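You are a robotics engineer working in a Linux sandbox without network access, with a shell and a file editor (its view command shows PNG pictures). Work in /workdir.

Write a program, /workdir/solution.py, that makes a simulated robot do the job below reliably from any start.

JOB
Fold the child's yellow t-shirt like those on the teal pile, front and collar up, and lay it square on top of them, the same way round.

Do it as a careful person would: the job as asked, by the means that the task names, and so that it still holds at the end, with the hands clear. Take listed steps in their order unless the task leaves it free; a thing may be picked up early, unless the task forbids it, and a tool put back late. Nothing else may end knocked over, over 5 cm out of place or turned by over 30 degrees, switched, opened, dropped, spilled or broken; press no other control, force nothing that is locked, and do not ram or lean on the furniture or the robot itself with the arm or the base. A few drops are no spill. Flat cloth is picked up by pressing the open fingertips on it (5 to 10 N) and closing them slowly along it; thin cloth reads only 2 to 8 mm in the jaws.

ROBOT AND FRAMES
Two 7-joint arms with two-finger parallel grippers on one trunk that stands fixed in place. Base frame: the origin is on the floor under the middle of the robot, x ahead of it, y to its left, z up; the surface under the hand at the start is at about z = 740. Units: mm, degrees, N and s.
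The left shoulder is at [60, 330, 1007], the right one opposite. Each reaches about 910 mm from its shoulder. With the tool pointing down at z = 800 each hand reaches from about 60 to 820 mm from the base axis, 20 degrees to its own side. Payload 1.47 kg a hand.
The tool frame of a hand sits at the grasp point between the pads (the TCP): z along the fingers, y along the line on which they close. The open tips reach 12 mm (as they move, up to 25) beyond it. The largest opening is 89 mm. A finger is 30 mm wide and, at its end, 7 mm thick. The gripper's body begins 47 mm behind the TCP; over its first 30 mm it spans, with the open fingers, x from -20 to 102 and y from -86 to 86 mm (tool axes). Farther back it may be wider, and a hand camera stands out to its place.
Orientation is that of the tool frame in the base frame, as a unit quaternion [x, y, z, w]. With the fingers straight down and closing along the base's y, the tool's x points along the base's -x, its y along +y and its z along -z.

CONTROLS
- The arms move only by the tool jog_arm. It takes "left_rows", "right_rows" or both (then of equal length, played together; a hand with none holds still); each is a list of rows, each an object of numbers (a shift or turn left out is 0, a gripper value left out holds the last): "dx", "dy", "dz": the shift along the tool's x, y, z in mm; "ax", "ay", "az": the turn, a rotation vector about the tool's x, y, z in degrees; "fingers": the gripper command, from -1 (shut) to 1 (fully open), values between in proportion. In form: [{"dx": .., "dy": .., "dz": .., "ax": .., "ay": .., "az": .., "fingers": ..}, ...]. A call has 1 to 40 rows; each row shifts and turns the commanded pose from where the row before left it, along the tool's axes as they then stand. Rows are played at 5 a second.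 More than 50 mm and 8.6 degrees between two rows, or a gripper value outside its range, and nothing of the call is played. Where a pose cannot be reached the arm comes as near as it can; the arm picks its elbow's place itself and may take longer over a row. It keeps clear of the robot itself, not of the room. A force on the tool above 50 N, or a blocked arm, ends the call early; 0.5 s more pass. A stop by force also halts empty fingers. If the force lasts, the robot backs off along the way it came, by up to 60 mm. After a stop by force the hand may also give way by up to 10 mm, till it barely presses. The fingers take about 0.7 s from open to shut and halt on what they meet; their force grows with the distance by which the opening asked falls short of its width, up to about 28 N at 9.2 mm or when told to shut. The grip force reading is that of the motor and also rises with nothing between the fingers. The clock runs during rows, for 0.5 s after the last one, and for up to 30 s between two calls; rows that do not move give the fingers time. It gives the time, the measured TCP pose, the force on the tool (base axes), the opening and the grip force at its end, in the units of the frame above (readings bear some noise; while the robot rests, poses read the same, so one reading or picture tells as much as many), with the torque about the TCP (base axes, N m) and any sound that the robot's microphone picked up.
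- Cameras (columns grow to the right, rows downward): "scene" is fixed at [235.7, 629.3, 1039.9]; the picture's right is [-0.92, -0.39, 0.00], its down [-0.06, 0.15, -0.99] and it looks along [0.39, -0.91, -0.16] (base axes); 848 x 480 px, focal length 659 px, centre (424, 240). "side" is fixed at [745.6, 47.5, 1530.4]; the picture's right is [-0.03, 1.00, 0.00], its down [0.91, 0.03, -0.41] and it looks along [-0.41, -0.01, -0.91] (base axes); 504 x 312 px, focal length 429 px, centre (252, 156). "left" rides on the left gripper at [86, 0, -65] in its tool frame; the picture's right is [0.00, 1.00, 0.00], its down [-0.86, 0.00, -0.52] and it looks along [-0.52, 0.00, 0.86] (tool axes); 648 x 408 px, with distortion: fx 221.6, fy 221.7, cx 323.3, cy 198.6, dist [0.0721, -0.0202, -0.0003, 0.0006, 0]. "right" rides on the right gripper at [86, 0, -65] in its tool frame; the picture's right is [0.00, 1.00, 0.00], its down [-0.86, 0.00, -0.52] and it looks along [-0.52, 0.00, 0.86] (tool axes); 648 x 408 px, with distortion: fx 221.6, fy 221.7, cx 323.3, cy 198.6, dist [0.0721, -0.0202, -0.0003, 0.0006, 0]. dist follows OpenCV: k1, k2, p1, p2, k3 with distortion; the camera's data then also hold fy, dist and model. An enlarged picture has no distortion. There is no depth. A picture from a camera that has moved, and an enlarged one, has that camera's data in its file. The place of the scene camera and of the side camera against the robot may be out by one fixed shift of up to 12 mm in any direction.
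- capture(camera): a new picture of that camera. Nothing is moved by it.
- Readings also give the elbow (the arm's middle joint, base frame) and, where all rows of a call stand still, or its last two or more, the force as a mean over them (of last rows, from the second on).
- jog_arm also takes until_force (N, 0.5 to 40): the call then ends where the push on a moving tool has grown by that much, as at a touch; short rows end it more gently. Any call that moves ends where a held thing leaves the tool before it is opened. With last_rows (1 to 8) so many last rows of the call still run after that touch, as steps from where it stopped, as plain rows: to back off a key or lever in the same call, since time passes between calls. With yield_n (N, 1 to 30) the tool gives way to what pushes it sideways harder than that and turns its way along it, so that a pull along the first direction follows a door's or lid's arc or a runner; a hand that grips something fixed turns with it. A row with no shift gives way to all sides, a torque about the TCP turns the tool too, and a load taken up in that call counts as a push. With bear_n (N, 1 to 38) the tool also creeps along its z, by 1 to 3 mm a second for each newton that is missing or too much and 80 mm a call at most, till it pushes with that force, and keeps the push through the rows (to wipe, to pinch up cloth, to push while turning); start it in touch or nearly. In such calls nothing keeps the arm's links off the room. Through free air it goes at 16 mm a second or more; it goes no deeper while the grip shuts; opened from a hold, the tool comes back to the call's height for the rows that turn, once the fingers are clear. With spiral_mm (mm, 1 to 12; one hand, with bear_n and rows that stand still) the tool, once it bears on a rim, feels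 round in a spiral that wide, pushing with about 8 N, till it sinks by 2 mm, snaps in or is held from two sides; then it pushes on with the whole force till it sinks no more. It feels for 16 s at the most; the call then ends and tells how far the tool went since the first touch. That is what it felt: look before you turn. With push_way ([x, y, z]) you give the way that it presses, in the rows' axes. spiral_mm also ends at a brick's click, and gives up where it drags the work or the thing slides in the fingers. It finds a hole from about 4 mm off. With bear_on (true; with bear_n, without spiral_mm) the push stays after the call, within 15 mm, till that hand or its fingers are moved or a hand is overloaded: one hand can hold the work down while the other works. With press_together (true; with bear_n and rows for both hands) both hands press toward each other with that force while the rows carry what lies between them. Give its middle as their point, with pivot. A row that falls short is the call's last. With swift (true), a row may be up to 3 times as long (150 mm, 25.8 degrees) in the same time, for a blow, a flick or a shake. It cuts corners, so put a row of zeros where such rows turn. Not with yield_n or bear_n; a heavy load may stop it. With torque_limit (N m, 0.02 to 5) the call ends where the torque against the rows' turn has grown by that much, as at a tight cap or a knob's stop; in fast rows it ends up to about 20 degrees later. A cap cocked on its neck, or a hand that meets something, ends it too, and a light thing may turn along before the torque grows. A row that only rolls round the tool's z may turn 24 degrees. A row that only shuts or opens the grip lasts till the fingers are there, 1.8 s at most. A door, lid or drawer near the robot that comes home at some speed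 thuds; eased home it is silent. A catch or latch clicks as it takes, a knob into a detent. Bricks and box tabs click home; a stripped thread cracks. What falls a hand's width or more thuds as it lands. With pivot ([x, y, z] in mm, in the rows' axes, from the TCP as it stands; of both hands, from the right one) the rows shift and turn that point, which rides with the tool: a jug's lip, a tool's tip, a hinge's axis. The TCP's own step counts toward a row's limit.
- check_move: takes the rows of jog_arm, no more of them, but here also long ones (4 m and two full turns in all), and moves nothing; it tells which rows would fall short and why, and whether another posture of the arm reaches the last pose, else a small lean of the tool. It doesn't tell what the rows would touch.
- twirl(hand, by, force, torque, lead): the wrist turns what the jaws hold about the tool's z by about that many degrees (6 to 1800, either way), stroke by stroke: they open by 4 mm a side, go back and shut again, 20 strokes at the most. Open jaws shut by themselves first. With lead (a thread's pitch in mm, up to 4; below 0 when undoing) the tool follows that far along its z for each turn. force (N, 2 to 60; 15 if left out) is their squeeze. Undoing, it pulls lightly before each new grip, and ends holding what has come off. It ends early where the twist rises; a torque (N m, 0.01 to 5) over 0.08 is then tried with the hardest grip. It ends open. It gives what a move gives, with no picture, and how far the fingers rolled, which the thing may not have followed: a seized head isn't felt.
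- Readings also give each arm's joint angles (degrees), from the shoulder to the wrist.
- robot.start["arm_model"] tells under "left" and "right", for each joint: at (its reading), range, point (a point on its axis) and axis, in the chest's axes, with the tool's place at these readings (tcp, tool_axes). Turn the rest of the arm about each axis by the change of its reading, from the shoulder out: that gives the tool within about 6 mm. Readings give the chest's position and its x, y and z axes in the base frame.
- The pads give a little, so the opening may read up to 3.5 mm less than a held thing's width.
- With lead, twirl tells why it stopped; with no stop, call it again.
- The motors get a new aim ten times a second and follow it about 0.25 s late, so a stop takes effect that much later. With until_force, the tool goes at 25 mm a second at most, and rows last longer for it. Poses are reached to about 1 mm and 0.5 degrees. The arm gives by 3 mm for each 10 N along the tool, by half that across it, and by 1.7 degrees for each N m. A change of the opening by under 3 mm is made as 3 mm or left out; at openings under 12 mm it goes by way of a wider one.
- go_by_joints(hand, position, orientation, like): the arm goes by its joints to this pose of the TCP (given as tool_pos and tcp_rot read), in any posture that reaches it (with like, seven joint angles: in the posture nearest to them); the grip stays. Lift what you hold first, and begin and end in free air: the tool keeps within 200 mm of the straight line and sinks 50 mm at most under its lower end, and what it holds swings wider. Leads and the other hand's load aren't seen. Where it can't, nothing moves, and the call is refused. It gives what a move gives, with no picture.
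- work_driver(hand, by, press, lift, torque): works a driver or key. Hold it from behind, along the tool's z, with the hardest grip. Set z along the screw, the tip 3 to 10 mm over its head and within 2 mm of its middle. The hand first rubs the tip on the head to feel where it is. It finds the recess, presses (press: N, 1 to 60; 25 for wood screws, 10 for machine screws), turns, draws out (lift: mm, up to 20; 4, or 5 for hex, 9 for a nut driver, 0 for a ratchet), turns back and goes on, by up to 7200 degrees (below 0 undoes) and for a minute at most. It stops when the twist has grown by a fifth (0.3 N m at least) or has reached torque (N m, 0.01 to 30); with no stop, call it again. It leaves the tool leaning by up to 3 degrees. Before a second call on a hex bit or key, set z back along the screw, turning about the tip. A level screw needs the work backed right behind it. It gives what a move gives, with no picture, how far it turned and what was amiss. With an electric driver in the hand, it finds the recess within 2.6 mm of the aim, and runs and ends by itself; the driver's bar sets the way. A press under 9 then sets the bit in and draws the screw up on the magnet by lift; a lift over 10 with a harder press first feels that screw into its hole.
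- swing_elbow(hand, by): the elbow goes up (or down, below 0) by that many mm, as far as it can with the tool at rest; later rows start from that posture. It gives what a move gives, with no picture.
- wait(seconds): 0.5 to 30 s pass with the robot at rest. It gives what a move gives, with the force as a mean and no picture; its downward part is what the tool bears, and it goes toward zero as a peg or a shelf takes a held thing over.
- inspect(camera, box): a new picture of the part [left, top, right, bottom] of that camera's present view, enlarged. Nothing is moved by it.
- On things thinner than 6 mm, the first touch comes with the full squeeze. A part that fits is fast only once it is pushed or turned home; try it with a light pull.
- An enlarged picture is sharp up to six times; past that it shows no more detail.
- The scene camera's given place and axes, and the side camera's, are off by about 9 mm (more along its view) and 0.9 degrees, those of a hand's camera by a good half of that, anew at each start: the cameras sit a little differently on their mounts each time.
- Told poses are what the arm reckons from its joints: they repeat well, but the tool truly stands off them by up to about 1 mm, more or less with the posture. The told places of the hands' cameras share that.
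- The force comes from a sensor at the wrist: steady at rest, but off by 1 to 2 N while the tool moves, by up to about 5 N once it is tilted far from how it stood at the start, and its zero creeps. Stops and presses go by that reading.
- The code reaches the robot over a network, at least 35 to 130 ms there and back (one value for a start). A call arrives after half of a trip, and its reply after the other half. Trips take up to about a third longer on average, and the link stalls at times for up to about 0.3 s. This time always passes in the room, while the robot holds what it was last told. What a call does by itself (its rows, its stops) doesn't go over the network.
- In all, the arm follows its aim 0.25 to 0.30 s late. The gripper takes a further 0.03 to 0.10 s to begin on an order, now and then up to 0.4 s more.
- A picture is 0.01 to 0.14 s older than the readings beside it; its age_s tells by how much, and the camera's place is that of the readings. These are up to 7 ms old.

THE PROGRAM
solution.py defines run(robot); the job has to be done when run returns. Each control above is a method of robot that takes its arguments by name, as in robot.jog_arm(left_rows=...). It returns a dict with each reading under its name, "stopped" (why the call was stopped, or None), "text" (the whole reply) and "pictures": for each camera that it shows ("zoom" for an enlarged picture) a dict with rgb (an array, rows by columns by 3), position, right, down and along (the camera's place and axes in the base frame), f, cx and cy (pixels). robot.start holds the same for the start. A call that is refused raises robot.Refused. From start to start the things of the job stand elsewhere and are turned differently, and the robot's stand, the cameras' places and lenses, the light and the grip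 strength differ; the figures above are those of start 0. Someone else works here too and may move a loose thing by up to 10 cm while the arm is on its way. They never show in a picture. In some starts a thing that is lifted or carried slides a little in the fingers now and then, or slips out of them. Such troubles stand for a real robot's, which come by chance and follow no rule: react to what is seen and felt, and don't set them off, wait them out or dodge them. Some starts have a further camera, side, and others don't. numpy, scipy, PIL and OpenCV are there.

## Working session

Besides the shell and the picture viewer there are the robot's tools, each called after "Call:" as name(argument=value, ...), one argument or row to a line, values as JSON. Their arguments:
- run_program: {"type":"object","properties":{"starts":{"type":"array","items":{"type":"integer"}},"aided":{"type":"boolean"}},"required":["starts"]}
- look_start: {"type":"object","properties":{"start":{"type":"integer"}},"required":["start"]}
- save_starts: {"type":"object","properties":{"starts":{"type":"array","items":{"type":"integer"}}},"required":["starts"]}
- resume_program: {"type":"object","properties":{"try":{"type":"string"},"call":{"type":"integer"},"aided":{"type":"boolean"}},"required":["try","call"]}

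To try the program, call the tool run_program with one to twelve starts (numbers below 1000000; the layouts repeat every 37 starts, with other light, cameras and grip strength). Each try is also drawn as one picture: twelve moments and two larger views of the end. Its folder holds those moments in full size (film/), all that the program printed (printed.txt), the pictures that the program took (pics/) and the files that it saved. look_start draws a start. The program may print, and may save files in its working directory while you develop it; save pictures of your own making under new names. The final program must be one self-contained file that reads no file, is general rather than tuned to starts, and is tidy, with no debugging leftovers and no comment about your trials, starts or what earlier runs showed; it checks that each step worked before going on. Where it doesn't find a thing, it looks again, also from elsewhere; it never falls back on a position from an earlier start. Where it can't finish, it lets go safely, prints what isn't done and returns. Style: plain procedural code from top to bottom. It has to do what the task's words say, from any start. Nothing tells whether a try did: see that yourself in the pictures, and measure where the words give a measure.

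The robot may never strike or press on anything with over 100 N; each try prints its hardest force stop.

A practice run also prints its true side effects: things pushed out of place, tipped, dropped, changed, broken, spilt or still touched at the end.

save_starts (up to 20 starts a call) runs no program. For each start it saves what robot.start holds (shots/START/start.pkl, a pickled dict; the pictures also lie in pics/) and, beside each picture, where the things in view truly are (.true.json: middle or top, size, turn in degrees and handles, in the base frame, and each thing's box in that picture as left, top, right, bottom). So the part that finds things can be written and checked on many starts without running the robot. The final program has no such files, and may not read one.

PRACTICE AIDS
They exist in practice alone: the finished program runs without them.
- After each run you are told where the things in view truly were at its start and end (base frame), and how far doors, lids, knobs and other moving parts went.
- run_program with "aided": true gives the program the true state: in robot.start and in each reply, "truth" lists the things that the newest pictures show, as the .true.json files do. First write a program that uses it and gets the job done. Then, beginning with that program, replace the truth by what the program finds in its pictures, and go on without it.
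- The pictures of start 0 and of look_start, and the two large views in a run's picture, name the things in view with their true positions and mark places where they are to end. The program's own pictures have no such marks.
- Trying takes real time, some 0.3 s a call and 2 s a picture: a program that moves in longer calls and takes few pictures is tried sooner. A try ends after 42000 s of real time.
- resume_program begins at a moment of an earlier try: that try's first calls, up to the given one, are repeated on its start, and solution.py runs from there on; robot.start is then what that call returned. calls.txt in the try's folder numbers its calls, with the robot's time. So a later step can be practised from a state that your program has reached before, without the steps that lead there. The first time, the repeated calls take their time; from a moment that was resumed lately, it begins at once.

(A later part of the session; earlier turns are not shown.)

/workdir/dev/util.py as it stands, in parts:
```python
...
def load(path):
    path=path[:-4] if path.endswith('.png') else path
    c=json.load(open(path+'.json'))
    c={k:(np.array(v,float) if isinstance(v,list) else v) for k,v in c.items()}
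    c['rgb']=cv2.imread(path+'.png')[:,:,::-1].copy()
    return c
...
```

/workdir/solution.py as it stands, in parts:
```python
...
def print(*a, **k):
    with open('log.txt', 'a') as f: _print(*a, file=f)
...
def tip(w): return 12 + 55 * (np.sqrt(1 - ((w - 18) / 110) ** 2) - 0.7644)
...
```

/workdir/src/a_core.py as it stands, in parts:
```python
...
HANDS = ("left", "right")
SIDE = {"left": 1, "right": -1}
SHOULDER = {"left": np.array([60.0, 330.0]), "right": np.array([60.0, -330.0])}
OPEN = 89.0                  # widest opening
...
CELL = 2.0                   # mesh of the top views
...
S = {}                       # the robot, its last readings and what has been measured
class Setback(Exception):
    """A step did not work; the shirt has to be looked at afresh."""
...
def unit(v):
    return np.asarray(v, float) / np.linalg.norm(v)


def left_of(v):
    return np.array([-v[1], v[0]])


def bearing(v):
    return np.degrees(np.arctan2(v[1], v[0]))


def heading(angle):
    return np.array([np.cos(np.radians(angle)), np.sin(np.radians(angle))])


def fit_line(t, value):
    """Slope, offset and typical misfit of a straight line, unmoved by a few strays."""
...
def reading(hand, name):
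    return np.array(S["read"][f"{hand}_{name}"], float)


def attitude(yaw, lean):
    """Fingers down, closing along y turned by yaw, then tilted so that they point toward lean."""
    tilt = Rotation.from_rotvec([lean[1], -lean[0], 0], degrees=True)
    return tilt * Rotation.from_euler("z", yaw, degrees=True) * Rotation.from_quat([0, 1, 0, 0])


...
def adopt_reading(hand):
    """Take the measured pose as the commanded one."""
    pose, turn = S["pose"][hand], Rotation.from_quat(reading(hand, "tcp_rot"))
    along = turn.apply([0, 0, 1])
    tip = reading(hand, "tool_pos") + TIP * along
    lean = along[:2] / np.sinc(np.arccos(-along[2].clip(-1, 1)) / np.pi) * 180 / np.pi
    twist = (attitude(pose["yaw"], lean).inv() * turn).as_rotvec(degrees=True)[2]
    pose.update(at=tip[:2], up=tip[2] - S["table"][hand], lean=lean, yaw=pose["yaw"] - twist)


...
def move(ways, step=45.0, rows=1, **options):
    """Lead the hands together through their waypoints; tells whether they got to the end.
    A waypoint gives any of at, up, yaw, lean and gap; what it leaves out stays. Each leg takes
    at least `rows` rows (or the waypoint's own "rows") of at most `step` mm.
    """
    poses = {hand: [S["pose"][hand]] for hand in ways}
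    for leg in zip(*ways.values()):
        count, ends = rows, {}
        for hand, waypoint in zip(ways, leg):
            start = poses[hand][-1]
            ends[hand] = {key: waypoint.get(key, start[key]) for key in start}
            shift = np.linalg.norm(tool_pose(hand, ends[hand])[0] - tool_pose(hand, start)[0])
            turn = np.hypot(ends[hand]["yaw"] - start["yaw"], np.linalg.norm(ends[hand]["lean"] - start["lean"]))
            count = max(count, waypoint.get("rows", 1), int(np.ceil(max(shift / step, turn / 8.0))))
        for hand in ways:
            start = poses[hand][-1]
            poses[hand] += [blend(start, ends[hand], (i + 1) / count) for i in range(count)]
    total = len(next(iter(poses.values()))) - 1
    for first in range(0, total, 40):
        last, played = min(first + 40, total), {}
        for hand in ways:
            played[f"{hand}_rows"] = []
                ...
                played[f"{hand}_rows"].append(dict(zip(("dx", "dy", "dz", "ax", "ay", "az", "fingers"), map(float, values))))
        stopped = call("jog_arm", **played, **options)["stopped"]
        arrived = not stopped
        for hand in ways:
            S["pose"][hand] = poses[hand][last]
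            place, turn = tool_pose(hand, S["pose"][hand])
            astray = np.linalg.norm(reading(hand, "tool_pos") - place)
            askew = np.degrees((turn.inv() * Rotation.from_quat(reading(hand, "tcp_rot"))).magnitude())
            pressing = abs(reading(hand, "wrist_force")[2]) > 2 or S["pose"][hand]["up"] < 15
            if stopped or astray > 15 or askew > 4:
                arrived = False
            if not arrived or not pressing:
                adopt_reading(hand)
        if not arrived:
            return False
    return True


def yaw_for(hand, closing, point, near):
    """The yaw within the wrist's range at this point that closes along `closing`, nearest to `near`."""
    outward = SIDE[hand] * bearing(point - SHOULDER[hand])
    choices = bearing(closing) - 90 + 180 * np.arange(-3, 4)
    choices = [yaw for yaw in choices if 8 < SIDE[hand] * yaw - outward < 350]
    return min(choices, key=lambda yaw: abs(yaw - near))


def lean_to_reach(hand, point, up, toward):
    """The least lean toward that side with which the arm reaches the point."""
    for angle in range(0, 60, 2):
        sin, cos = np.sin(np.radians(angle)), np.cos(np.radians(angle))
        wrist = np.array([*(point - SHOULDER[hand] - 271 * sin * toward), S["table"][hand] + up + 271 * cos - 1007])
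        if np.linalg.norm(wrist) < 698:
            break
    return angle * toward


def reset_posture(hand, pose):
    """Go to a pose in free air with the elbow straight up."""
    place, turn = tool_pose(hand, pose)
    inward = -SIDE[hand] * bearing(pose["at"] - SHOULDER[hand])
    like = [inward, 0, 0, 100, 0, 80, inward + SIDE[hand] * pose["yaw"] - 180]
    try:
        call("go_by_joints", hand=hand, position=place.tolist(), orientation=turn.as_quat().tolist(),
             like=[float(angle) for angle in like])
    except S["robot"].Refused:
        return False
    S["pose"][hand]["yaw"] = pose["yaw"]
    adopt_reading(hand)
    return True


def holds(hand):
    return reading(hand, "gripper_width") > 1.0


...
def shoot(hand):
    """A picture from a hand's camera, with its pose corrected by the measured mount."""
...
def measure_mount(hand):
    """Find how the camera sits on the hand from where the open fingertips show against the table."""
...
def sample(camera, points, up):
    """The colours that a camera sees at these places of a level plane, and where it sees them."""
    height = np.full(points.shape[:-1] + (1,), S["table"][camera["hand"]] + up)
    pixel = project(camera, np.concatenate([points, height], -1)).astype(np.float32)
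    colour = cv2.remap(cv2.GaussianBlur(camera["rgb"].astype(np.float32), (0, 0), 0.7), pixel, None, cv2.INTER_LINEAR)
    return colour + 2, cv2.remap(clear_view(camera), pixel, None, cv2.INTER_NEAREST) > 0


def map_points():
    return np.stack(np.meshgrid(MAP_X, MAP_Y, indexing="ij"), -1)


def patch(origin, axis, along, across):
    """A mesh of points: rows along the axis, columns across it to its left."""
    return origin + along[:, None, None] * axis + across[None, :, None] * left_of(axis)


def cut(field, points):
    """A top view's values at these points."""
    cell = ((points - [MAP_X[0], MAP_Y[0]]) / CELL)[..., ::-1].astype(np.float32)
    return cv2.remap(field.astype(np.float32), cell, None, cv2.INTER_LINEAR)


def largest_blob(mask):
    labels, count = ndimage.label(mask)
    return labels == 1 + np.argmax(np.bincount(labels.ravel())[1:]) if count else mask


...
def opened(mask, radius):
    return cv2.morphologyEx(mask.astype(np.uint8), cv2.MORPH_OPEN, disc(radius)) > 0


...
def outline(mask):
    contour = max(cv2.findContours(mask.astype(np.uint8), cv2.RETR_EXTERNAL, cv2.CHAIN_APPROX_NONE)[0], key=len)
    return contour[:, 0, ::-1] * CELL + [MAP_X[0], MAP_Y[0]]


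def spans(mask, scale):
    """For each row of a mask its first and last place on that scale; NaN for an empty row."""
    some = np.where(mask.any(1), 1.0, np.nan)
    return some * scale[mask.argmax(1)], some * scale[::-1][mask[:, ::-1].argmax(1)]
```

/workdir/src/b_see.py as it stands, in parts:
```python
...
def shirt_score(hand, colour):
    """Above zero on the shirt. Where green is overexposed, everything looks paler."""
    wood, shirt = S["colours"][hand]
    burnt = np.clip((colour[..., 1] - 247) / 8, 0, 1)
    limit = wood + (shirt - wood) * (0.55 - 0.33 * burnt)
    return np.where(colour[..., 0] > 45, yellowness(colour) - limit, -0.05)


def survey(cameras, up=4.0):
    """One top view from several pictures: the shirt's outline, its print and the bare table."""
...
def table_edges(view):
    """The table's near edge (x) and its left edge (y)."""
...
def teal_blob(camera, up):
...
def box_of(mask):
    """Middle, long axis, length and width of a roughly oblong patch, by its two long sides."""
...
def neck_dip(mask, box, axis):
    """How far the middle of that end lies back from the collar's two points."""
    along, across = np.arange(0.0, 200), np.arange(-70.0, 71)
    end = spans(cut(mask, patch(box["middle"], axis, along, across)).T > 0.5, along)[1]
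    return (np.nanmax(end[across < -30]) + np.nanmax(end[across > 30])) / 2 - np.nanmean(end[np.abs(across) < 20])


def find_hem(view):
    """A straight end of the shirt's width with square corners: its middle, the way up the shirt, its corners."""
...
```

View /workdir/view/a.png

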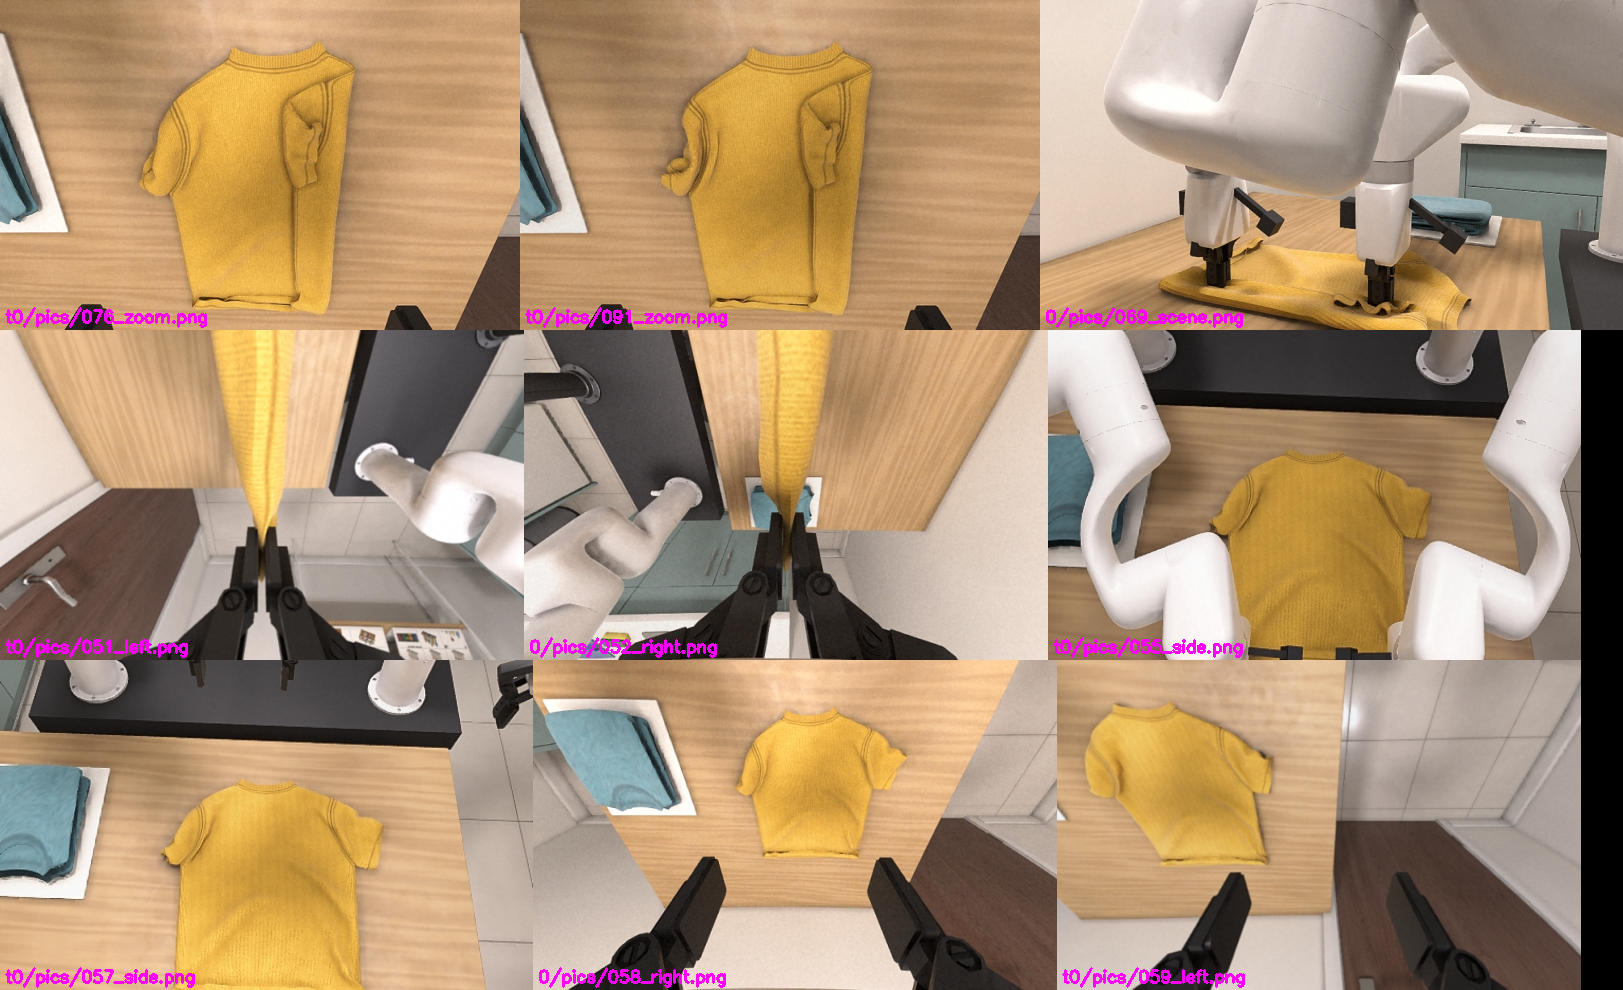

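```bash
cd /workdir; python - <<'E'
import re
s=open('src/a_core.py').read()
s=s.replace('''            count = max(count, waypoint.get("rows", 1), int(np.ceil(max(shift / step, turn / 8.0))))''','''            turn /= 20.0 if shift < 1e-6 and not np.any(start["lean"]) else 8.0
            count = max(count, waypoint.get("rows", 1), int(np.ceil(max(shift / step, turn))))''')
s=s.replace('''            pressing = abs(reading(hand, "wrist_force")[2]) > 2 or S["pose"][hand]["up"] < 15
            if stopped or astray > 15 or askew > 4:
                arrived = False
            if not arrived or not pressing:
                adopt_reading(hand)
''','''            if askew > 4 or astray > 15 and "bear_n" not in options:
                arrived = False
            if not arrived or "bear_n" in options or reading(hand, "wrist_force")[2] < 2:
                adopt_reading(hand)
''')
a=s.index('def lean_to_reach'); b=s.index('def reset_posture')
s=s[:a]+'''def within_reach(hand, at, up, lean=(0.0, 0.0), toward=None):
    """A waypoint with the least further lean (outward, unless told) that lets the arm reach it."""
    outward = at - SHOULDER[hand]
    toward = unit(outward) if toward is None else toward * np.sign(toward @ outward)
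    for angle in range(60):
        tilt = lean + angle * toward
        wrist = np.array([*outward, S["table"][hand] + up - 1007]) - attitude(0, tilt).apply([0, 0, 271])
        if np.linalg.norm(wrist) < 701:
            break
    return {"at": at, "up": up, "lean": tilt}


'''+s[b:]
s=s.replace('''            ends[hand] = {key: waypoint.get(key, start[key]) for key in start}''','''            ends[hand] = {key: np.asarray(waypoint.get(key, start[key]), float) for key in start}''')
s=s.replace('''    pose.update(at=tip[:2], up=tip[2] - S["table"][hand], lean=lean, yaw=pose["yaw"] - twist)''','''    S["pose"][hand] = dict(pose, at=tip[:2], up=tip[2] - S["table"][hand], lean=lean, yaw=pose["yaw"] - twist)''')
s=s.replace('''            turn /= 20.0 if shift < 1e-6 and not np.any(start["lean"]) else 8.0''','''            turn /= 20.0 if shift < 1e-6 and not np.any(start["lean"]) else 8.0''')
open('src/a_core.py','w').write(s)
s=open('src/b_see.py').read()
s=s.rstrip()+'''


def profile(mask, origin, axis):
    """For each millimetre up the shirt, where its right and its left edge lie."""
    along, across = np.arange(-120.0, 560), np.arange(-320.0, 321)
    right, left = spans(cut(mask, patch(origin, axis, along, across)) > 0.5, across)
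    some = ~np.isnan(right)
    return along[some], {-1: right[some], 1: left[some]}


def find_neck(mask, origin, axis):
    """The point about which the collar end is most nearly symmetric, and how far from it that is."""
    along, across = np.arange(200.0, 560), np.arange(-120.0, 121)
    end = np.nan_to_num(spans(cut(mask, patch(origin, axis, along, across)).T > 0.5, along)[1], nan=200)
    out = np.arange(1, 76)
    misfits = []
    for middle in range(85, 156):
        uneven = end[middle + out] - end[middle - out]
        misfits.append(np.sqrt(np.mean((uneven - out * (uneven @ out) / (out @ out)) ** 2)))
    middle = 85 + np.argmin(misfits)
    top = (end[middle:middle + 76].max() + end[middle - 75:middle].max()) / 2
    return origin + top * axis + across[middle] * left_of(axis), min(misfits)


def edge_distance(camera, point, outward):
    """How far from this point the cloth ends in that direction, seen from close by; None if it does not."""
    depth = np.arange(-45.0, 70)
    colour, seen = sample(camera, patch(point, outward, depth, np.arange(-10.0, 11)), 3.0)
    share = np.where(seen, shirt_score(camera["hand"], colour) > 0, 0.5).mean(1) - 0.5
    edge = np.argmax(np.cumsum(share))
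    if 8 < edge < len(depth) - 6 and share[edge - 8:edge].mean() > 0.15 and share[edge + 1:edge + 6].mean() < -0.05:
        return depth[edge] + 0.5
    return None
'''
open('src/b_see.py','w').write(s)
E
cat > src/c_hands.py <<'E'


# ---------------------------------------------------------------- looking round

def lookout(hand):
    return {"at": np.array([S["near"] + 175, S["line"] + SIDE[hand] * 170]), "up": 390.0,
            "yaw": 0.0, "lean": np.zeros(2), "gap": OPEN}


def withdraw(hands=HANDS):
    """Raise the empty hands to where their cameras overlook the work."""
    ways = {}
    for hand in hands:
        pose, goal = S["pose"][hand], lookout(hand)
        ways[hand] = [within_reach(hand, pose["at"], max(pose["up"], 110), pose["lean"]),
                      dict(goal, yaw=pose["yaw"] - np.clip(pose["yaw"], -40, 40)), goal]
    if not move(ways):
        for hand in hands:
            reset_posture(hand, lookout(hand))


def look():
    """Survey the table; if the shirt is not wholly in view, from further places as well."""
    withdraw()
    cameras = [shoot(hand) for hand in HANDS]
    view = survey(cameras)
    for shift in ([-90, 130], [110, 0]):
        if view is not None and not view["cut off"]:
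            break
        move({hand: [{"at": lookout(hand)["at"] + np.array(shift) * [1, SIDE[hand]], "yaw": SIDE[hand] * 15}]
              for hand in HANDS})
        cameras += [shoot(hand) for hand in HANDS]
        view = survey(cameras)
        withdraw()
    if view is None:
        raise Setback("the shirt is not in view")
    return view


def gauge(hand, view):
    """On a bare spot of the table, measure the hand's camera mount and the table's height."""
    room = ndimage.distance_transform_edt(view["wood"]) * CELL
    wanted = np.array([S["near"] + 120, view["outline"][:, 1].mean() + SIDE[hand] * 210])
    merit = np.minimum(room, 100) - 0.15 * np.linalg.norm(map_points() - wanted, axis=-1)
    spot = map_points()[np.unravel_index(merit.argmax(), merit.shape)]
    move({hand: [{"at": spot, "up": 170, "yaw": SIDE[hand] * 10}, {"up": 60}]})
    mounted = measure_mount(hand)
    around = np.arange(-25.0, 26, 5)
    colour, seen = sample(shoot(hand), patch(spot, heading(0), around, around), 0.0)
    touched = False
    if (shirt_score(hand, colour)[seen] < 0).mean() > 0.9:
        move({hand: [{"up": 18, "gap": 30, "rows": 3}]})
        touched = not move({hand: [{"up": -15}]}, step=3, until_force=4)
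        if touched:
            S["table"][hand] += S["pose"][hand]["up"] + 0.3 * reading(hand, "wrist_force")[2]
            adopt_reading(hand)
    withdraw([hand])
    return mounted and touched


def prepare(robot):
    """Bring the arms into a known posture, find the table's free part and gauge both hands."""
    S.update(robot=robot, read=dict(robot.start), table={}, mount={}, pose={}, colours={}, near=240.0, line=0.0)
    for hand in HANDS:
        S["table"][hand], S["mount"][hand], S["pose"][hand] = 740.0, (np.zeros(3), np.zeros(3)), lookout(hand)
        adopt_reading(hand)
    for hand in HANDS:
        reset_posture(hand, lookout(hand))
    view = look()
    S["near"], left_edge = table_edges(view)
    S["line"] = min(0.0, left_edge - 250)
    pile = teal_blob(shoot("right"), 40.0)
    if pile is not None:
        S["pile"] = box_of(pile)
        S["line"] = max(S["line"], S["pile"]["middle"][1] + 400)
    for hand in HANDS:
        if not gauge(hand, view) and not gauge(hand, look()):
            print(f"The {hand} hand could not be gauged; going on with its nominal figures.")


# ---------------------------------------------------------------- handling cloth

def pinch(grips, gap, inset=3.0, height=10.0):
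    """Pinch up the cloth's edge.

    A grip gives a point on the edge, the way inward, the wished yaw and perhaps a lean, and a
    further edge to keep a distance from. Each place is checked from close by before it is taken.
    """
    ways, places = {}, {}
    for hand, grip in grips.items():
        places[hand] = grip["edge"] + (gap / 2 + inset) * grip["inward"]
        yaw, lean = yaw_for(hand, grip["inward"], places[hand], grip["yaw"]), grip.get("lean", np.zeros(2))
        ways[hand] = [{"yaw": yaw - np.clip(yaw - S["pose"][hand]["yaw"], -40, 40), "lean": np.zeros(2)},
                      dict(within_reach(hand, places[hand], 150, lean), yaw=yaw, gap=gap),
                      within_reach(hand, places[hand], height + 45, lean)]
    if not move(ways):
        raise Setback("the edge is out of reach")
    for hand, grip in grips.items():
        camera = shoot(hand)
        for outward, wanted in [(-grip["inward"], gap / 2 + inset)] + grip.get("beside", []):
            distance = edge_distance(camera, places[hand], outward)
            log("snap", hand, distance, wanted)
            if distance is None or abs(distance - wanted) > 25:
                raise Setback("the edge is not where it was seen")
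            places[hand] = places[hand] + (distance - wanted) * outward
        low = within_reach(hand, places[hand], height, grip.get("lean", np.zeros(2)), left_of(grip["inward"]))
        ways[hand] = [dict(low, up=height + 10), low]
    if not move(ways):
        raise Setback("something is in the way of the fingers")
    move({hand: [{"rows": 5 + int(height / 4)}, {"at": places[hand] + gap / 2 * grip["inward"], "gap": 0, "rows": 6}, {"rows": 2}]
          for hand, grip in grips.items()}, bear_n=PRESS)
    if not all(holds(hand) for hand in grips):
        raise Setback("the fingers closed on nothing")


def carry(ways, **options):
    if not move(ways, **options) or not all(holds(hand) for hand in ways):
        raise Setback("the cloth slipped from the fingers" if not all(holds(hand) for hand in ways) else "the way is blocked")


def let_go(onward, gap=34.0):
    """Open the fingers, drawing them a little onward, and lift them off the cloth."""
    ways = {}
    for hand, way in onward.items():
        pose = S["pose"][hand]
        ways[hand] = [{"at": pose["at"] + 8 * way, "gap": gap, "rows": 3}, {"at": pose["at"] + 12 * way, "rows": 2},
                      within_reach(hand, pose["at"] + 16 * way, pose["up"] + 40, pose["lean"])]
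    move(ways, step=20)


def hang_up(height):
    """Lift what both hands hold till it hangs free, and square to the robot."""
    across = S["pose"]["left"]["at"] - S["pose"]["right"]["at"]
    half, turn = np.linalg.norm(across) / 2, 90 - bearing(across)
    carry({hand: [within_reach(hand, S["pose"][hand]["at"], 40, S["pose"][hand]["lean"]),
                  dict(within_reach(hand, np.array([S["near"] + 170, S["line"] + SIDE[hand] * half]), height),
                       yaw=S["pose"][hand]["yaw"] + turn)] for hand in HANDS})
    return half


def drape(start, end, half, length):
    """Lower the hanging shirt onto the table while drawing its held edge from start to end (x)."""
    path = ((0, length + 50), (0.04, length), (0.52, 0.5 * length), (0.93, 30), (1, 7))
    carry({hand: [within_reach(hand, np.array([start + share * (end - start), S["line"] + SIDE[hand] * half]), up,
                               toward=heading(0)) for share, up in path] for hand in HANDS}, step=40)


# ---------------------------------------------------------------- spreading the shirt

def shake_out(view):
    """Take the two points that lie farthest apart, stretch the shirt between them and lay it out."""
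    points = outline(largest_blob(opened(view["cloth"], 12)))
    apart = np.linalg.norm(points[:, None] - points, axis=-1)
    ends = sorted(points[list(np.unravel_index(apart.argmax(), apart.shape))], key=lambda point: -point[1])
    inward = unit(ends[1] - ends[0])
    pinch({hand: {"edge": end, "inward": SIDE[hand] * inward, "yaw": SIDE[hand] * 180}
           for hand, end in zip(HANDS, ends)}, SLEEVE_GAP, height=16)
    hang_up(460)
    move({hand: [{"at": np.array([S["pose"][hand]["at"][0], S["line"] + SIDE[hand] * 290])}] for hand in HANDS},
         step=10, until_force=3)
    half = (S["pose"]["left"]["at"][1] - S["pose"]["right"]["at"][1]) / 2 - 5
    drape(S["near"] + 50, S["near"] + 480, half, 380)
    let_go({hand: SIDE[hand] * heading(90) for hand in HANDS})


def lay_face_down(hem, front_up):
    """Hang the shirt up by the corners of its hem and lay it on its front."""
    corners = sorted(hem["corners"], key=lambda corner: -corner[1])
    across = unit(corners[0] - corners[1])
    pinch({hand: {"edge": corner - 20 * SIDE[hand] * across, "inward": hem["axis"], "yaw": SIDE[hand] * 270,
                  "beside": [(SIDE[hand] * across, 20)]} for hand, corner in zip(HANDS, corners)}, HEM_GAP)
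    half = hang_up(465)
    if front_up == (hem["axis"][0] > 0):
        end = min(S["near"] + 480, 725)
        start = end - 470
    else:
        end = S["near"] + 80
        start = end + 450
    drape(start, end, half, 405)
    let_go({hand: heading(0) * np.sign(end - start) for hand in HANDS})
E
cat > src/d_fold.py <<'E'


# ---------------------------------------------------------------- folding

def turn_over(hands, point, inward, leans=None):
    """Carry what the hands hold over the line through that point and lay it down beyond."""
    ways = {}
    for hand in hands:
        start = S["pose"][hand]["at"]
        radius = (point - start) @ inward
        lean = (leans or {}).get(hand, np.zeros(2))
        ways[hand] = [within_reach(hand, start + radius * (1 - np.cos(angle)) * inward,
                                   ARC * radius * np.sin(angle) + LAND * min(1, angle), lean, left_of(inward))
                      for angle in np.radians([30, 60, 90, 120, 150, 180])]
    carry(ways, step=25)
    let_go({hand: inward for hand in hands})


def fold_side(view, origin, axis, side, distance):
    """Fold one side with its sleeve inward, about the line at that distance from the axis."""
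    outward = side * left_of(axis)
    along, edges = profile(opened(view["cloth"], 14), origin, axis)
    reach = side * edges[side]
    sleeve = np.argmax(np.where(along > along[-1] - 190, reach + 0.1 * along, -np.inf))
    hem = np.searchsorted(along, along[0] + 30)
    near, far = sorted((origin + along[i] * axis + reach[i] * outward for i in (hem, sleeve)), key=lambda point: point[0])
    own, other = HANDS if outward[1] > 0 else HANDS[::-1]
    pinch({own: {"edge": far, "inward": -outward, "yaw": 0}, other: {"edge": near, "inward": -outward, "yaw": 0}}, SIDE_GAP)
    turn_over(HANDS, origin + distance * outward, -outward)


def fold_sides(view, hem):
    """Fold both sides onto the back; gives the way from hem to collar."""
    origin = hem["middle"]
    neck, misfit = find_neck(view["cloth"], origin, hem["axis"])
    axis = unit(neck - origin)
    log("neck", neck, misfit, axis)
    fold_side(view, origin, axis, 1, WIDTH / 2)
    view = look()
    along, edges = profile(view["cloth"], origin, axis)
    body = (along > along[0] + 30) & (along < along[-1] - 70)
    slope, offset, misfit = fit_line(along[body], edges[1][body])
    neck, _ = find_neck(view["cloth"], origin, axis)
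    origin, axis = origin + offset * left_of(axis), unit(axis + slope * left_of(axis))
    half = (origin - neck) @ left_of(axis)
    log("first fold", slope, offset, misfit, half)
    width = np.clip(2 * half, WIDTH - 6, WIDTH + 6)
    fold_side(view, origin - width / 2 * left_of(axis), axis, -1, width / 2)
    return axis


def fold_in_half(axis):
    """Lay the hem end of the strip over its collar end."""
    strip = box_of(look()["cloth"])
    log("strip", strip)
    axis = strip["axis"] * np.sign(strip["axis"] @ axis)
    across = left_of(axis) * np.sign(axis[0])
    hem = strip["middle"] - axis * strip["length"] / 2
    leans = {hand: -SIDE[hand] * APART * across for hand in HANDS}
    pinch({hand: {"edge": hem + SIDE[hand] * (strip["width"] / 2 - 28) * across, "inward": axis, "yaw": SIDE[hand] * 270,
                  "lean": leans[hand]} for hand in HANDS}, HALF_GAP, height=16)
    turn_over(HANDS, hem + (strip["length"] - LENGTH) * axis, axis, leans)
    return axis


# ---------------------------------------------------------------- the pile

def view_of_pile():
    """A picture of the pile from straight above."""
    middle = S["pile"]["middle"]
    move({"right": [{"at": middle - [30, 0], "up": 330, "yaw": -90, "lean": np.zeros(2), "gap": OPEN}]})
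    return shoot("right")


def measure_pile():
    """Find the top shirt of the pile, and which end its collar is at."""
    camera = view_of_pile()
    mask = teal_blob(camera, PILE_TOP - 6)
    pile = box_of(mask)
    dips = [neck_dip(mask, pile, way * pile["axis"]) for way in (1, -1)]
    if dips[1] > dips[0]:
        pile["axis"] = -pile["axis"]
    log("pile", pile, dips)
    S["pile"] = pile


def lay_on_pile(axis):
    """Take the folded shirt by its fold and lay it on the pile, turning it onto its back."""
    measure_pile()
    packet = box_of(look()["cloth"])
    log("packet", packet)
    if abs(packet["axis"] @ axis) < 0.7:
        packet.update(axis=left_of(packet["axis"]), length=packet["width"], width=packet["length"])
    axis = packet["axis"] * np.sign(packet["axis"] @ axis)
    pile = S["pile"]
    turn = (bearing(pile["axis"]) - bearing(-axis) + 90) % 360 - 90
    pinch({"right": {"edge": packet["middle"] - axis * packet["length"] / 2, "inward": axis, "yaw": -90 - turn,
                     "lean": SCOOP * axis}}, PACKET_GAP, inset=PACKET_INSET, height=28)
    pose = S["pose"]["right"]
    free = packet["length"] - PACKET_GAP - PACKET_INSET
    carry({"right": [{"at": pose["at"] + free * (1 - np.cos(angle)) * axis, "up": pose["up"] + free * np.sin(angle),
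                      "lean": pose["lean"] * np.cos(angle)} for angle in np.radians([20, 45, 70, 90])]
           + [{"up": PILE_TOP + free + 50}]}, step=30)
    dev_pictures()
    collar = pile["middle"] + pile["axis"] * packet["length"] / 2
    carry({"right": [{"at": collar + 10 * pile["axis"], "yaw": pose["yaw"] + turn}]}, step=35)
    dev_pictures()
    carry({"right": [{"at": collar + (10 - (free + 10) * share) * pile["axis"], "up": PILE_TOP + 12 + free * rise}
                     for share, rise in ((0.05, 0.95), (0.35, 0.75), (0.7, 0.42), (0.92, 0.14), (1, 0))]}, step=20)
    dev_pictures()
    let_go({"right": -pile["axis"]}, PACKET_GAP)
    move({"right": [{"up": 200}]})
    view_of_pile()
    dev_pictures()


def run(robot):
    prepare(robot)
    for _ in range(6):
        try:
            view = look()
            hem = find_hem(view)
            front_up = view["motif"].sum() > 100 or view["letters"].sum() > 30
            log("view", hem, view["motif"].sum(), view["letters"].sum())
            if hem is None:
                shake_out(view)
            elif front_up or hem["length"] < 385:
                lay_face_down(hem, front_up)
            else:
                lay_on_pile(fold_in_half(fold_sides(view, hem)))
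                break
        except Setback as setback:
            log("SETBACK", setback)
            print(setback)
            let_go({hand: np.zeros(2) for hand in HANDS})
    withdraw()
E
cat > dev/wrap.py <<'E'


# ---- dev
import time as _time
np.set_printoptions(precision=1, suppress=True, linewidth=250)
PRESS=7; SLEEVE_GAP=30; HEM_GAP=26; SIDE_GAP=26; HALF_GAP=32; ARC=0.7; LAND=10; WIDTH=186; LENGTH=224; APART=10
PILE_TOP=50; SCOOP=0; PACKET_GAP=50; PACKET_INSET=0
def _f(x):
    if isinstance(x, dict): return "{" + ", ".join(f"{k}: {_f(v)}" for k, v in x.items()) + "}"
    if isinstance(x, (list, tuple)): return "[" + ", ".join(_f(v) for v in x) + "]"
    if isinstance(x, np.ndarray) and x.ndim: return "[" + " ".join(_f(float(v)) for v in x.ravel()) + "]"
    if isinstance(x, (float, np.floating, np.ndarray)): return f"{float(x):.3f}" if abs(x) < 1.01 else f"{float(x):.1f}"
    return str(x)
def log(*a):
    with open("log.txt", "a") as f: print(*[_f(x) for x in a], file=f)
_call = call
_n = [0]
def call(name, **arguments):
    import inspect as _i
    who = [f.function for f in _i.stack(0)[1:7] if f.function not in ("move", "<listcomp>", "<dictcomp>", "carry")][:2]
    r = _call(name, **arguments); _n[0] += 1
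    R = S["read"]
    if name in ("capture", "inspect"):
        log(f"#{_n[0]} {name} {arguments['camera']} {who} gap", R.get(arguments['camera'] + "_gripper_width"))
    else:
        log(f"#{_n[0]} t={R['clock']} {name} {who}", *[f"{h[0].upper()} {R[h + '_tool_pos']} w{R[h + '_gripper_width']} F{R[h + '_wrist_force']}" for h in HANDS if h + "_rows" in arguments or arguments.get("hand") == h], r.get("stopped") or "")
        for l in r["text"].split("\n"):
            if "out of reach" in l or "short by" in l or "clear of" in l or "sound" in l: log("   !!", l[:240])
    t = r.get("truth")
    if t and name == "capture" and arguments["camera"] == "right":
        for x in (t["things"] if isinstance(t, dict) else t):
            if "yellow" in x["name"]: log("   TRUE", x["centre"], x.get("own_corners"), x.get("neck"), x.get("lies_open"), x.get("top_z"))
    return r
def dev_pictures():
    call("capture", camera="scene")
    if "side" in _cams: call("capture", camera="side")
_cams = []
_run = run
def run(robot):
    _cams.extend(robot.start["pictures"])
    key = round(robot.start["left_tool_pos"][0] + robot.start["right_tool_pos"][1], 1)
    globals().update(VARIANTS.get(STARTS.get(key), {}))
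    log("start", STARTS.get(key), VARIANTS.get(STARTS.get(key)))
    t0 = _time.time()
    _run(robot)
    log("wall", _time.time() - t0)
E
cat > dev/build.py <<'E'
import sys,glob,pickle
src=''.join(open(f).read() for f in sorted(glob.glob('/workdir/src/*.py')))
if len(sys.argv)>1:
    st={}
    for f in glob.glob('/workdir/shots/*/start.pkl'):
        s=pickle.load(open(f,'rb')); st[round(s['left_tool_pos'][0]+s['right_tool_pos'][1],1)]=int(f.split('/')[-2])
    src+=open('/workdir/dev/wrap.py').read()+f'STARTS={st}\nVARIANTS={{}}\n'+open(sys.argv[1]).read()
open('/workdir/solution.py','w').write(src)
compile(src,'s','exec')
E
python - <<'E'
import json,pickle
for s in range(40):
    t=json.load(open([f for f in __import__('glob').glob(f'/workdir/shots/{s}/pics/*.true.json') if 'yellow' in open(f).read()][0]))['things']
    y=[x for x in t if 'yellow' in x['name']][0]
    oc=y['own_corners']; st=pickle.load(open(f'/workdir/shots/{s}/start.pkl','rb'))
    print(s,'A' if oc[2][1]<oc[3][1] else 'B',y['centre'][:2],'side' in st['pictures'],end=' | ')
E
```

```text
0 A [474.0, 54.0] True | 1 A [474.0, 4.0] True | 2 A [524.0, -96.0] True | 3 A [474.0, 4.0] True | 4 B [518.0, -164.0] True | 5 B [518.0, -114.0] True | 6 B [468.0, -114.0] True | 7 A [474.0, 4.0] True | 8 B [518.0, -14.0] True | 9 A [574.0, -96.0] True | 10 B [518.0, -64.0] True | 11 B [518.0, -164.0] True | 12 A [524.0, -96.0] True | 13 A [474.0, -96.0] True | 14 A [474.0, 4.0] True | 15 B [518.0, -14.0] True | 16 B [568.0, -114.0] True | 17 B [518.0, -64.0] True | 18 B [468.0, -114.0] True | 19 A [474.0, 4.0] True | 20 A [524.0, 4.0] True | 21 A [574.0, -96.0] True | 22 B [518.0, -64.0] True | 23 A [524.0, 4.0] True | 24 B [568.0, -114.0] True | 25 A [524.0, -46.0] True | 26 B [518.0, -64.0] True | 27 B [518.0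, -64.0] True | 28 B [518.0, -64.0] True | 29 B [518.0, -64.0] True | 30 A [524.0, -46.0] True | 31 A [524.0, -46.0] True | 32 A [524.0, -46.0] True | 33 B [518.0, -64.0] True | 34 A [524.0, -46.0] True | 35 A [524.0, -46.0] True | 36 B [518.0, -64.0] True | 37 A [474.0, 54.0] True | 38 A [474.0, 4.0] True | 39 A [524.0, -96.0] True | 
```

```bash
cd /workdir; cat > dev/v1.py <<'E'
VARIANTS={0:dict(),1:dict(SCOOP=15,PACKET_GAP=60,PACKET_INSET=-18),2:dict(SCOOP=30,PACKET_GAP=60,PACKET_INSET=-18),9:dict(PACKET_GAP=70),20:dict(PACKET_GAP=40,HEM_GAP=22),25:dict(SCOOP=45,PACKET_GAP=60,PACKET_INSET=-18),
4:dict(),6:dict(SCOOP=15,PACKET_GAP=60,PACKET_INSET=-18),8:dict(SCOOP=30,PACKET_GAP=60,PACKET_INSET=-18),10:dict(PACKET_GAP=70),16:dict(PACKET_GAP=40,HEM_GAP=22),33:dict(PACKET_GAP=50,PACKET_INSET=-15)}
E
python dev/build.py dev/v1.py
```

```text
(no output)
```

Call:
run_program(
  starts=[0,1,2,9,20,25,4,6,8,10,16,33],
  aided=true,
)

```text
start 0: the program ran to its end; ended at 154 s after 72 calls; force stops 0; side effects: none; picture: runs/009_start0/film.png
truly, at the start (base frame, mm): yellow t-shirt middle [474.0, 54.0, 772.0], its own corners (two of the hem, then the upper outer ends) [[395.0, 50.0, 741.0], [467.0, 59.0, 741.0], [523.0, -44.0, 741.0], [419.0, 131.0, 741.0]], the middle of its top edge [558.0, 32.0, 745.0], 20% lying open; folded teal t-shirt middle [416.0, -385.0, 779.0], turned -89.0 degrees; folded teal t-shirt middle [426.0, -380.0, 758.0], turned -91.0 degrees; linen board middle [421.0, -380.0, 744.0], turned -90.0 degrees
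truly, at the end (base frame, mm): yellow t-shirt middle [533.0, 21.0, 746.0], its own corners (two of the hem, then the upper outer ends) [[720.0, 180.0, 749.0], [709.0, -121.0, 748.0], [424.0, -199.0, 742.0], [435.0, 197.0, 750.0]], the middle of its top edge [331.0, 26.0, 742.0], 84% lying open; folded teal t-shirt middle [416.0, -385.0, 779.0], turned -89.0 degrees
the fingers closed on nothing
the edge is out of reach
the edge is out of reach

start 1: the program ran to its end; ended at 205 s after 83 calls; force stops 0; side effects: none; picture: runs/009_start1/film.png
truly, at the start (base frame, mm): yellow t-shirt middle [474.0, 4.0, 772.0], its own corners (two of the hem, then the upper outer ends) [[395.0, 0.0, 741.0], [467.0, 9.0, 741.0], [523.0, -94.0, 741.0], [419.0, 81.0, 741.0]], the middle of its top edge [558.0, -18.0, 745.0], 20% lying open; folded teal t-shirt middle [410.0, -438.0, 779.0], turned -88.0 degrees; folded teal t-shirt middle [420.0, -434.0, 758.0], turned -91.0 degrees; linen board middle [415.0, -434.0, 744.0], turned -90.0 degrees
truly, at the end (base frame, mm): yellow t-shirt middle [540.0, -10.0, 747.0], its own corners (two of the hem, then the upper outer ends) [[718.0, 148.0, 744.0], [701.0, -126.0, 764.0], [439.0, -214.0, 748.0], [470.0, 141.0, 741.0]], the middle of its top edge [337.0, -1.0, 744.0], 81% lying open
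the fingers closed on nothing
the fingers closed on nothing

start 2: the program ran to its end; ended at 143 s after 56 calls; force stops 0; side effects: none; picture: runs/009_start2/film.png
truly, at the start (base frame, mm): yellow t-shirt middle [524.0, -96.0, 772.0], its own corners (two of the hem, then the upper outer ends) [[445.0, -100.0, 741.0], [517.0, -91.0, 741.0], [573.0, -194.0, 741.0], [469.0, -19.0, 741.0]], the middle of its top edge [608.0, -118.0, 745.0], 20% lying open; folded teal t-shirt middle [463.0, -541.0, 779.0], turned -88.0 degrees
truly, at the end (base frame, mm): yellow t-shirt middle [524.0, -226.0, 752.0], its own corners (two of the hem, then the upper outer ends) [[302.0, -161.0, 744.0], [551.0, -232.0, 741.0], [752.0, -196.0, 766.0], [371.0, -294.0, 741.0]], the middle of its top edge [529.0, -143.0, 750.0], 45% lying open
the cloth slipped from the fingers
the edge is out of reach
the edge is out of reach
the edge is out of reach
the edge is out of reach
the edge is out of reach

start 9: the program ran to its end; ended at 222 s after 116 calls; force stops 0; side effects: none; picture: runs/009_start9/film.png
truly, at the start (base frame, mm): yellow t-shirt middle [574.0, -96.0, 772.0], its own corners (two of the hem, then the upper outer ends) [[495.0, -100.0, 741.0], [567.0, -91.0, 741.0], [623.0, -194.0, 741.0], [519.0, -19.0, 741.0]], the middle of its top edge [658.0, -118.0, 745.0], 20% lying open; folded teal t-shirt middle [516.0, -534.0, 779.0], turned -89.0 degrees; folded teal t-shirt middle [526.0, -530.0, 758.0], turned -91.0 degrees; linen board middle [521.0, -530.0, 744.0], turned -90.0 degrees
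truly, at the end (base frame, mm): yellow t-shirt middle [506.0, -526.0, 811.0], its own corners (two of the hem, then the upper outer ends) [[549.0, -503.0, 792.0], [546.0, -591.0, 791.0], [497.0, -531.0, 802.0], [533.0, -572.0, 803.0]], the middle of its top edge [633.0, -508.0, 789.0], 24% lying open
the cloth slipped from the fingers
the edge is out of reach
the edge is out of reach

start 20: the program ran to its end; ended at 148 s after 66 calls; force stops 0; side effects: none; picture: runs/009_start20/film.png
truly, at the start (base frame, mm): yellow t-shirt middle [524.0, 4.0, 772.0], its own corners (two of the hem, then the upper outer ends) [[445.0, 0.0, 741.0], [517.0, 9.0, 741.0], [573.0, -94.0, 741.0], [469.0, 81.0, 741.0]], the middle of its top edge [608.0, -18.0, 745.0], 20% lying open; folded teal t-shirt middle [466.0, -435.0, 779.0], turned -89.0 degrees; folded teal t-shirt middle [476.0, -431.0, 758.0], turned -91.0 degrees; linen board middle [471.0, -430.0, 744.0], turned -90.0 degrees
truly, at the end (base frame, mm): yellow t-shirt middle [547.0, -11.0, 747.0], its own corners (two of the hem, then the upper outer ends) [[338.0, 124.0, 741.0], [340.0, -155.0, 741.0], [629.0, -167.0, 741.0], [623.0, 127.0, 741.0]], the middle of its top edge [745.0, -20.0, 742.0], 85% lying open
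the edge is not where it was seen
the edge is not where it was seen
the edge is not where it was seen
the edge is not where it was seen

start 25: the program ran to its end; ended at 164 s after 72 calls; force stops 0; side effects: none; picture: runs/009_start25/film.png
truly, at the start (base frame, mm): yellow t-shirt middle [524.0, -46.0, 772.0], its own corners (two of the hem, then the upper outer ends) [[445.0, -50.0, 741.0], [517.0, -41.0, 741.0], [573.0, -144.0, 741.0], [469.0, 31.0, 741.0]], the middle of its top edge [608.0, -68.0, 745.0], 20% lying open; folded teal t-shirt middle [466.0, -485.0, 779.0], turned -89.0 degrees; folded teal t-shirt middle [476.0, -480.0, 758.0], turned -91.0 degrees; linen board middle [471.0, -480.0, 744.0], turned -90.0 degrees
truly, at the end (base frame, mm): yellow t-shirt middle [538.0, -6.0, 746.0], its own corners (two of the hem, then the upper outer ends) [[716.0, 156.0, 747.0], [723.0, -150.0, 757.0], [414.0, -220.0, 744.0], [469.0, 155.0, 741.0]], the middle of its top edge [338.0, -6.0, 742.0], 84% lying open
the fingers closed on nothing
the edge is out of reach
the edge is out of reach

start 4: the program ran to its end; ended at 138 s after 61 calls; force stops 0; side effects: none; picture: runs/009_start4/film.png
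truly, at the start (base frame, mm): yellow t-shirt middle [518.0, -164.0, 772.0], its own corners (two of the hem, then the upper outer ends) [[597.0, -159.0, 741.0], [525.0, -168.0, 741.0], [469.0, -66.0, 741.0], [573.0, -241.0, 741.0]], the middle of its top edge [434.0, -142.0, 745.0], 20% lying open; folded teal t-shirt middle [466.0, -585.0, 779.0], turned -89.0 degrees; folded teal t-shirt middle [476.0, -580.0, 758.0], turned -91.0 degrees
truly, at the end (base frame, mm): yellow t-shirt middle [664.0, -40.0, 747.0], its own corners (two of the hem, then the upper outer ends) [[516.0, -220.0, 750.0], [475.0, 92.0, 742.0], [725.0, 195.0, 751.0], [708.0, -244.0, 741.0]], the middle of its top edge [624.0, -14.0, 746.0], 63% lying open
the edge is not where it was seen
the edge is not where it was seen
the edge is not where it was seen
the edge is not where it was seen
the edge is not where it was seen

start 6: the program ran to its end; ended at 250 s after 111 calls; force stops 0; side effects: none; picture: runs/009_start6/film.png
truly, at the start (base frame, mm): yellow t-shirt middle [468.0, -114.0, 772.0], its own corners (two of the hem, then the upper outer ends) [[547.0, -109.0, 741.0], [475.0, -118.0, 741.0], [419.0, -16.0, 741.0], [523.0, -191.0, 741.0]], the middle of its top edge [384.0, -92.0, 745.0], 20% lying open; folded teal t-shirt middle [416.0, -535.0, 779.0], turned -89.0 degrees; folded teal t-shirt middle [426.0, -530.0, 758.0], turned -91.0 degrees; linen board middle [421.0, -530.0, 744.0], turned -90.0 degrees
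truly, at the end (base frame, mm): yellow t-shirt middle [601.0, -31.0, 749.0], its own corners (two of the hem, then the upper outer ends) [[682.0, -57.0, 742.0], [733.0, 141.0, 742.0], [406.0, 91.0, 752.0], [580.0, -137.0, 741.0]], the middle of its top edge [467.0, -99.0, 742.0], 61% lying open
truly, parts that move: door lever turns from 0 (shut) to 40 (open) degrees: -0 at the start, -0 to -0 on the way, -0 at the end
the way is blocked
something is in the way of the fingers
the edge is not where it was seen

start 8: the program ran to its end; ended at 268 s after 116 calls; force stops 0; side effects: none; picture: runs/009_start8/film.png
truly, at the start (base frame, mm): yellow t-shirt middle [518.0, -14.0, 772.0], its own corners (two of the hem, then the upper outer ends) [[597.0, -9.0, 741.0], [525.0, -18.0, 741.0], [469.0, 84.0, 741.0], [573.0, -91.0, 741.0]], the middle of its top edge [434.0, 8.0, 745.0], 20% lying open; folded teal t-shirt middle [466.0, -435.0, 779.0], turned -89.0 degrees; folded teal t-shirt middle [476.0, -430.0, 758.0], turned -91.0 degrees; linen board middle [471.0, -430.0, 744.0], turned -90.0 degrees
truly, at the end (base frame, mm): yellow t-shirt middle [666.0, 78.0, 751.0], its own corners (two of the hem, then the upper outer ends) [[549.0, 33.0, 742.0], [608.0, 158.0, 745.0], [576.0, 202.0, 741.0], [746.0, -161.0, 745.0]], the middle of its top edge [554.0, 8.0, 742.0], 46% lying open
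the way is blocked
the fingers closed on nothing

start 10: the program ran to its end; ended at 115 s after 55 calls; force stops 0; side effects: none; picture: runs/009_start10/film.png
truly, at the start (base frame, mm): yellow t-shirt middle [518.0, -64.0, 772.0], its own corners (two of the hem, then the upper outer ends) [[597.0, -59.0, 741.0], [525.0, -68.0, 741.0], [469.0, 34.0, 741.0], [573.0, -141.0, 741.0]], the middle of its top edge [434.0, -42.0, 745.0], 20% lying open; folded teal t-shirt middle [466.0, -485.0, 779.0], turned -89.0 degrees; folded teal t-shirt middle [476.0, -480.0, 758.0], turned -91.0 degrees; linen board middle [471.0, -480.0, 744.0], turned -90.0 degrees
truly, at the end (base frame, mm): yellow t-shirt middle [518.0, -64.0, 772.0], its own corners (two of the hem, then the upper outer ends) [[597.0, -59.0, 741.0], [525.0, -68.0, 741.0], [469.0, 34.0, 741.0], [573.0, -141.0, 741.0]], the middle of its top edge [434.0, -42.0, 745.0], 20% lying open
the edge is not where it was seen
the edge is not where it was seen
the edge is not where it was seen
the edge is not where it was seen
the edge is not where it was seen
the edge is not where it was seen

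start 16: the program ran to its end; ended at 267 s after 116 calls; force stops 0; side effects: none; picture: runs/009_start16/film.png
truly, at the start (base frame, mm): yellow t-shirt middle [568.0, -114.0, 772.0], its own corners (two of the hem, then the upper outer ends) [[647.0, -109.0, 741.0], [575.0, -118.0, 741.0], [519.0, -16.0, 741.0], [623.0, -191.0, 741.0]], the middle of its top edge [484.0, -92.0, 745.0], 20% lying open; folded teal t-shirt middle [516.0, -534.0, 779.0], turned -89.0 degrees; folded teal t-shirt middle [526.0, -530.0, 758.0], turned -91.0 degrees; linen board middle [521.0, -530.0, 744.0], turned -90.0 degrees
truly, at the end (base frame, mm): yellow t-shirt middle [718.0, -37.0, 751.0], its own corners (two of the hem, then the upper outer ends) [[602.0, 104.0, 742.0], [783.0, 208.0, 742.0], [596.0, -31.0, 756.0], [656.0, -226.0, 744.0]], the middle of its top edge [711.0, -190.0, 755.0], 49% lying open
the fingers closed on nothing
the cloth slipped from the fingers
the way is blocked

start 33: the program ran to its end; ended at 121 s after 63 calls; force stops 0; side effects: none; picture: runs/009_start33/film.png
truly, at the start (base frame, mm): yellow t-shirt middle [518.0, -64.0, 772.0], its own corners (two of the hem, then the upper outer ends) [[597.0, -59.0, 741.0], [525.0, -68.0, 741.0], [469.0, 34.0, 741.0], [573.0, -141.0, 741.0]], the middle of its top edge [434.0, -42.0, 745.0], 20% lying open; folded teal t-shirt middle [466.0, -485.0, 779.0], turned -89.0 degrees; folded teal t-shirt middle [476.0, -480.0, 758.0], turned -91.0 degrees; linen board middle [471.0, -480.0, 744.0], turned -90.0 degrees
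truly, at the end (base frame, mm): yellow t-shirt middle [518.0, -65.0, 770.0], its own corners (two of the hem, then the upper outer ends) [[597.0, -59.0, 742.0], [524.0, -67.0, 741.0], [471.0, 21.0, 741.0], [569.0, -130.0, 741.0]], the middle of its top edge [434.0, -41.0, 745.0], 19% lying open
the fingers closed on nothing
the edge is not where it was seen
the edge is not where it was seen
the edge is not where it was seen
the edge is not where it was seen
the edge is not where it was seen
```

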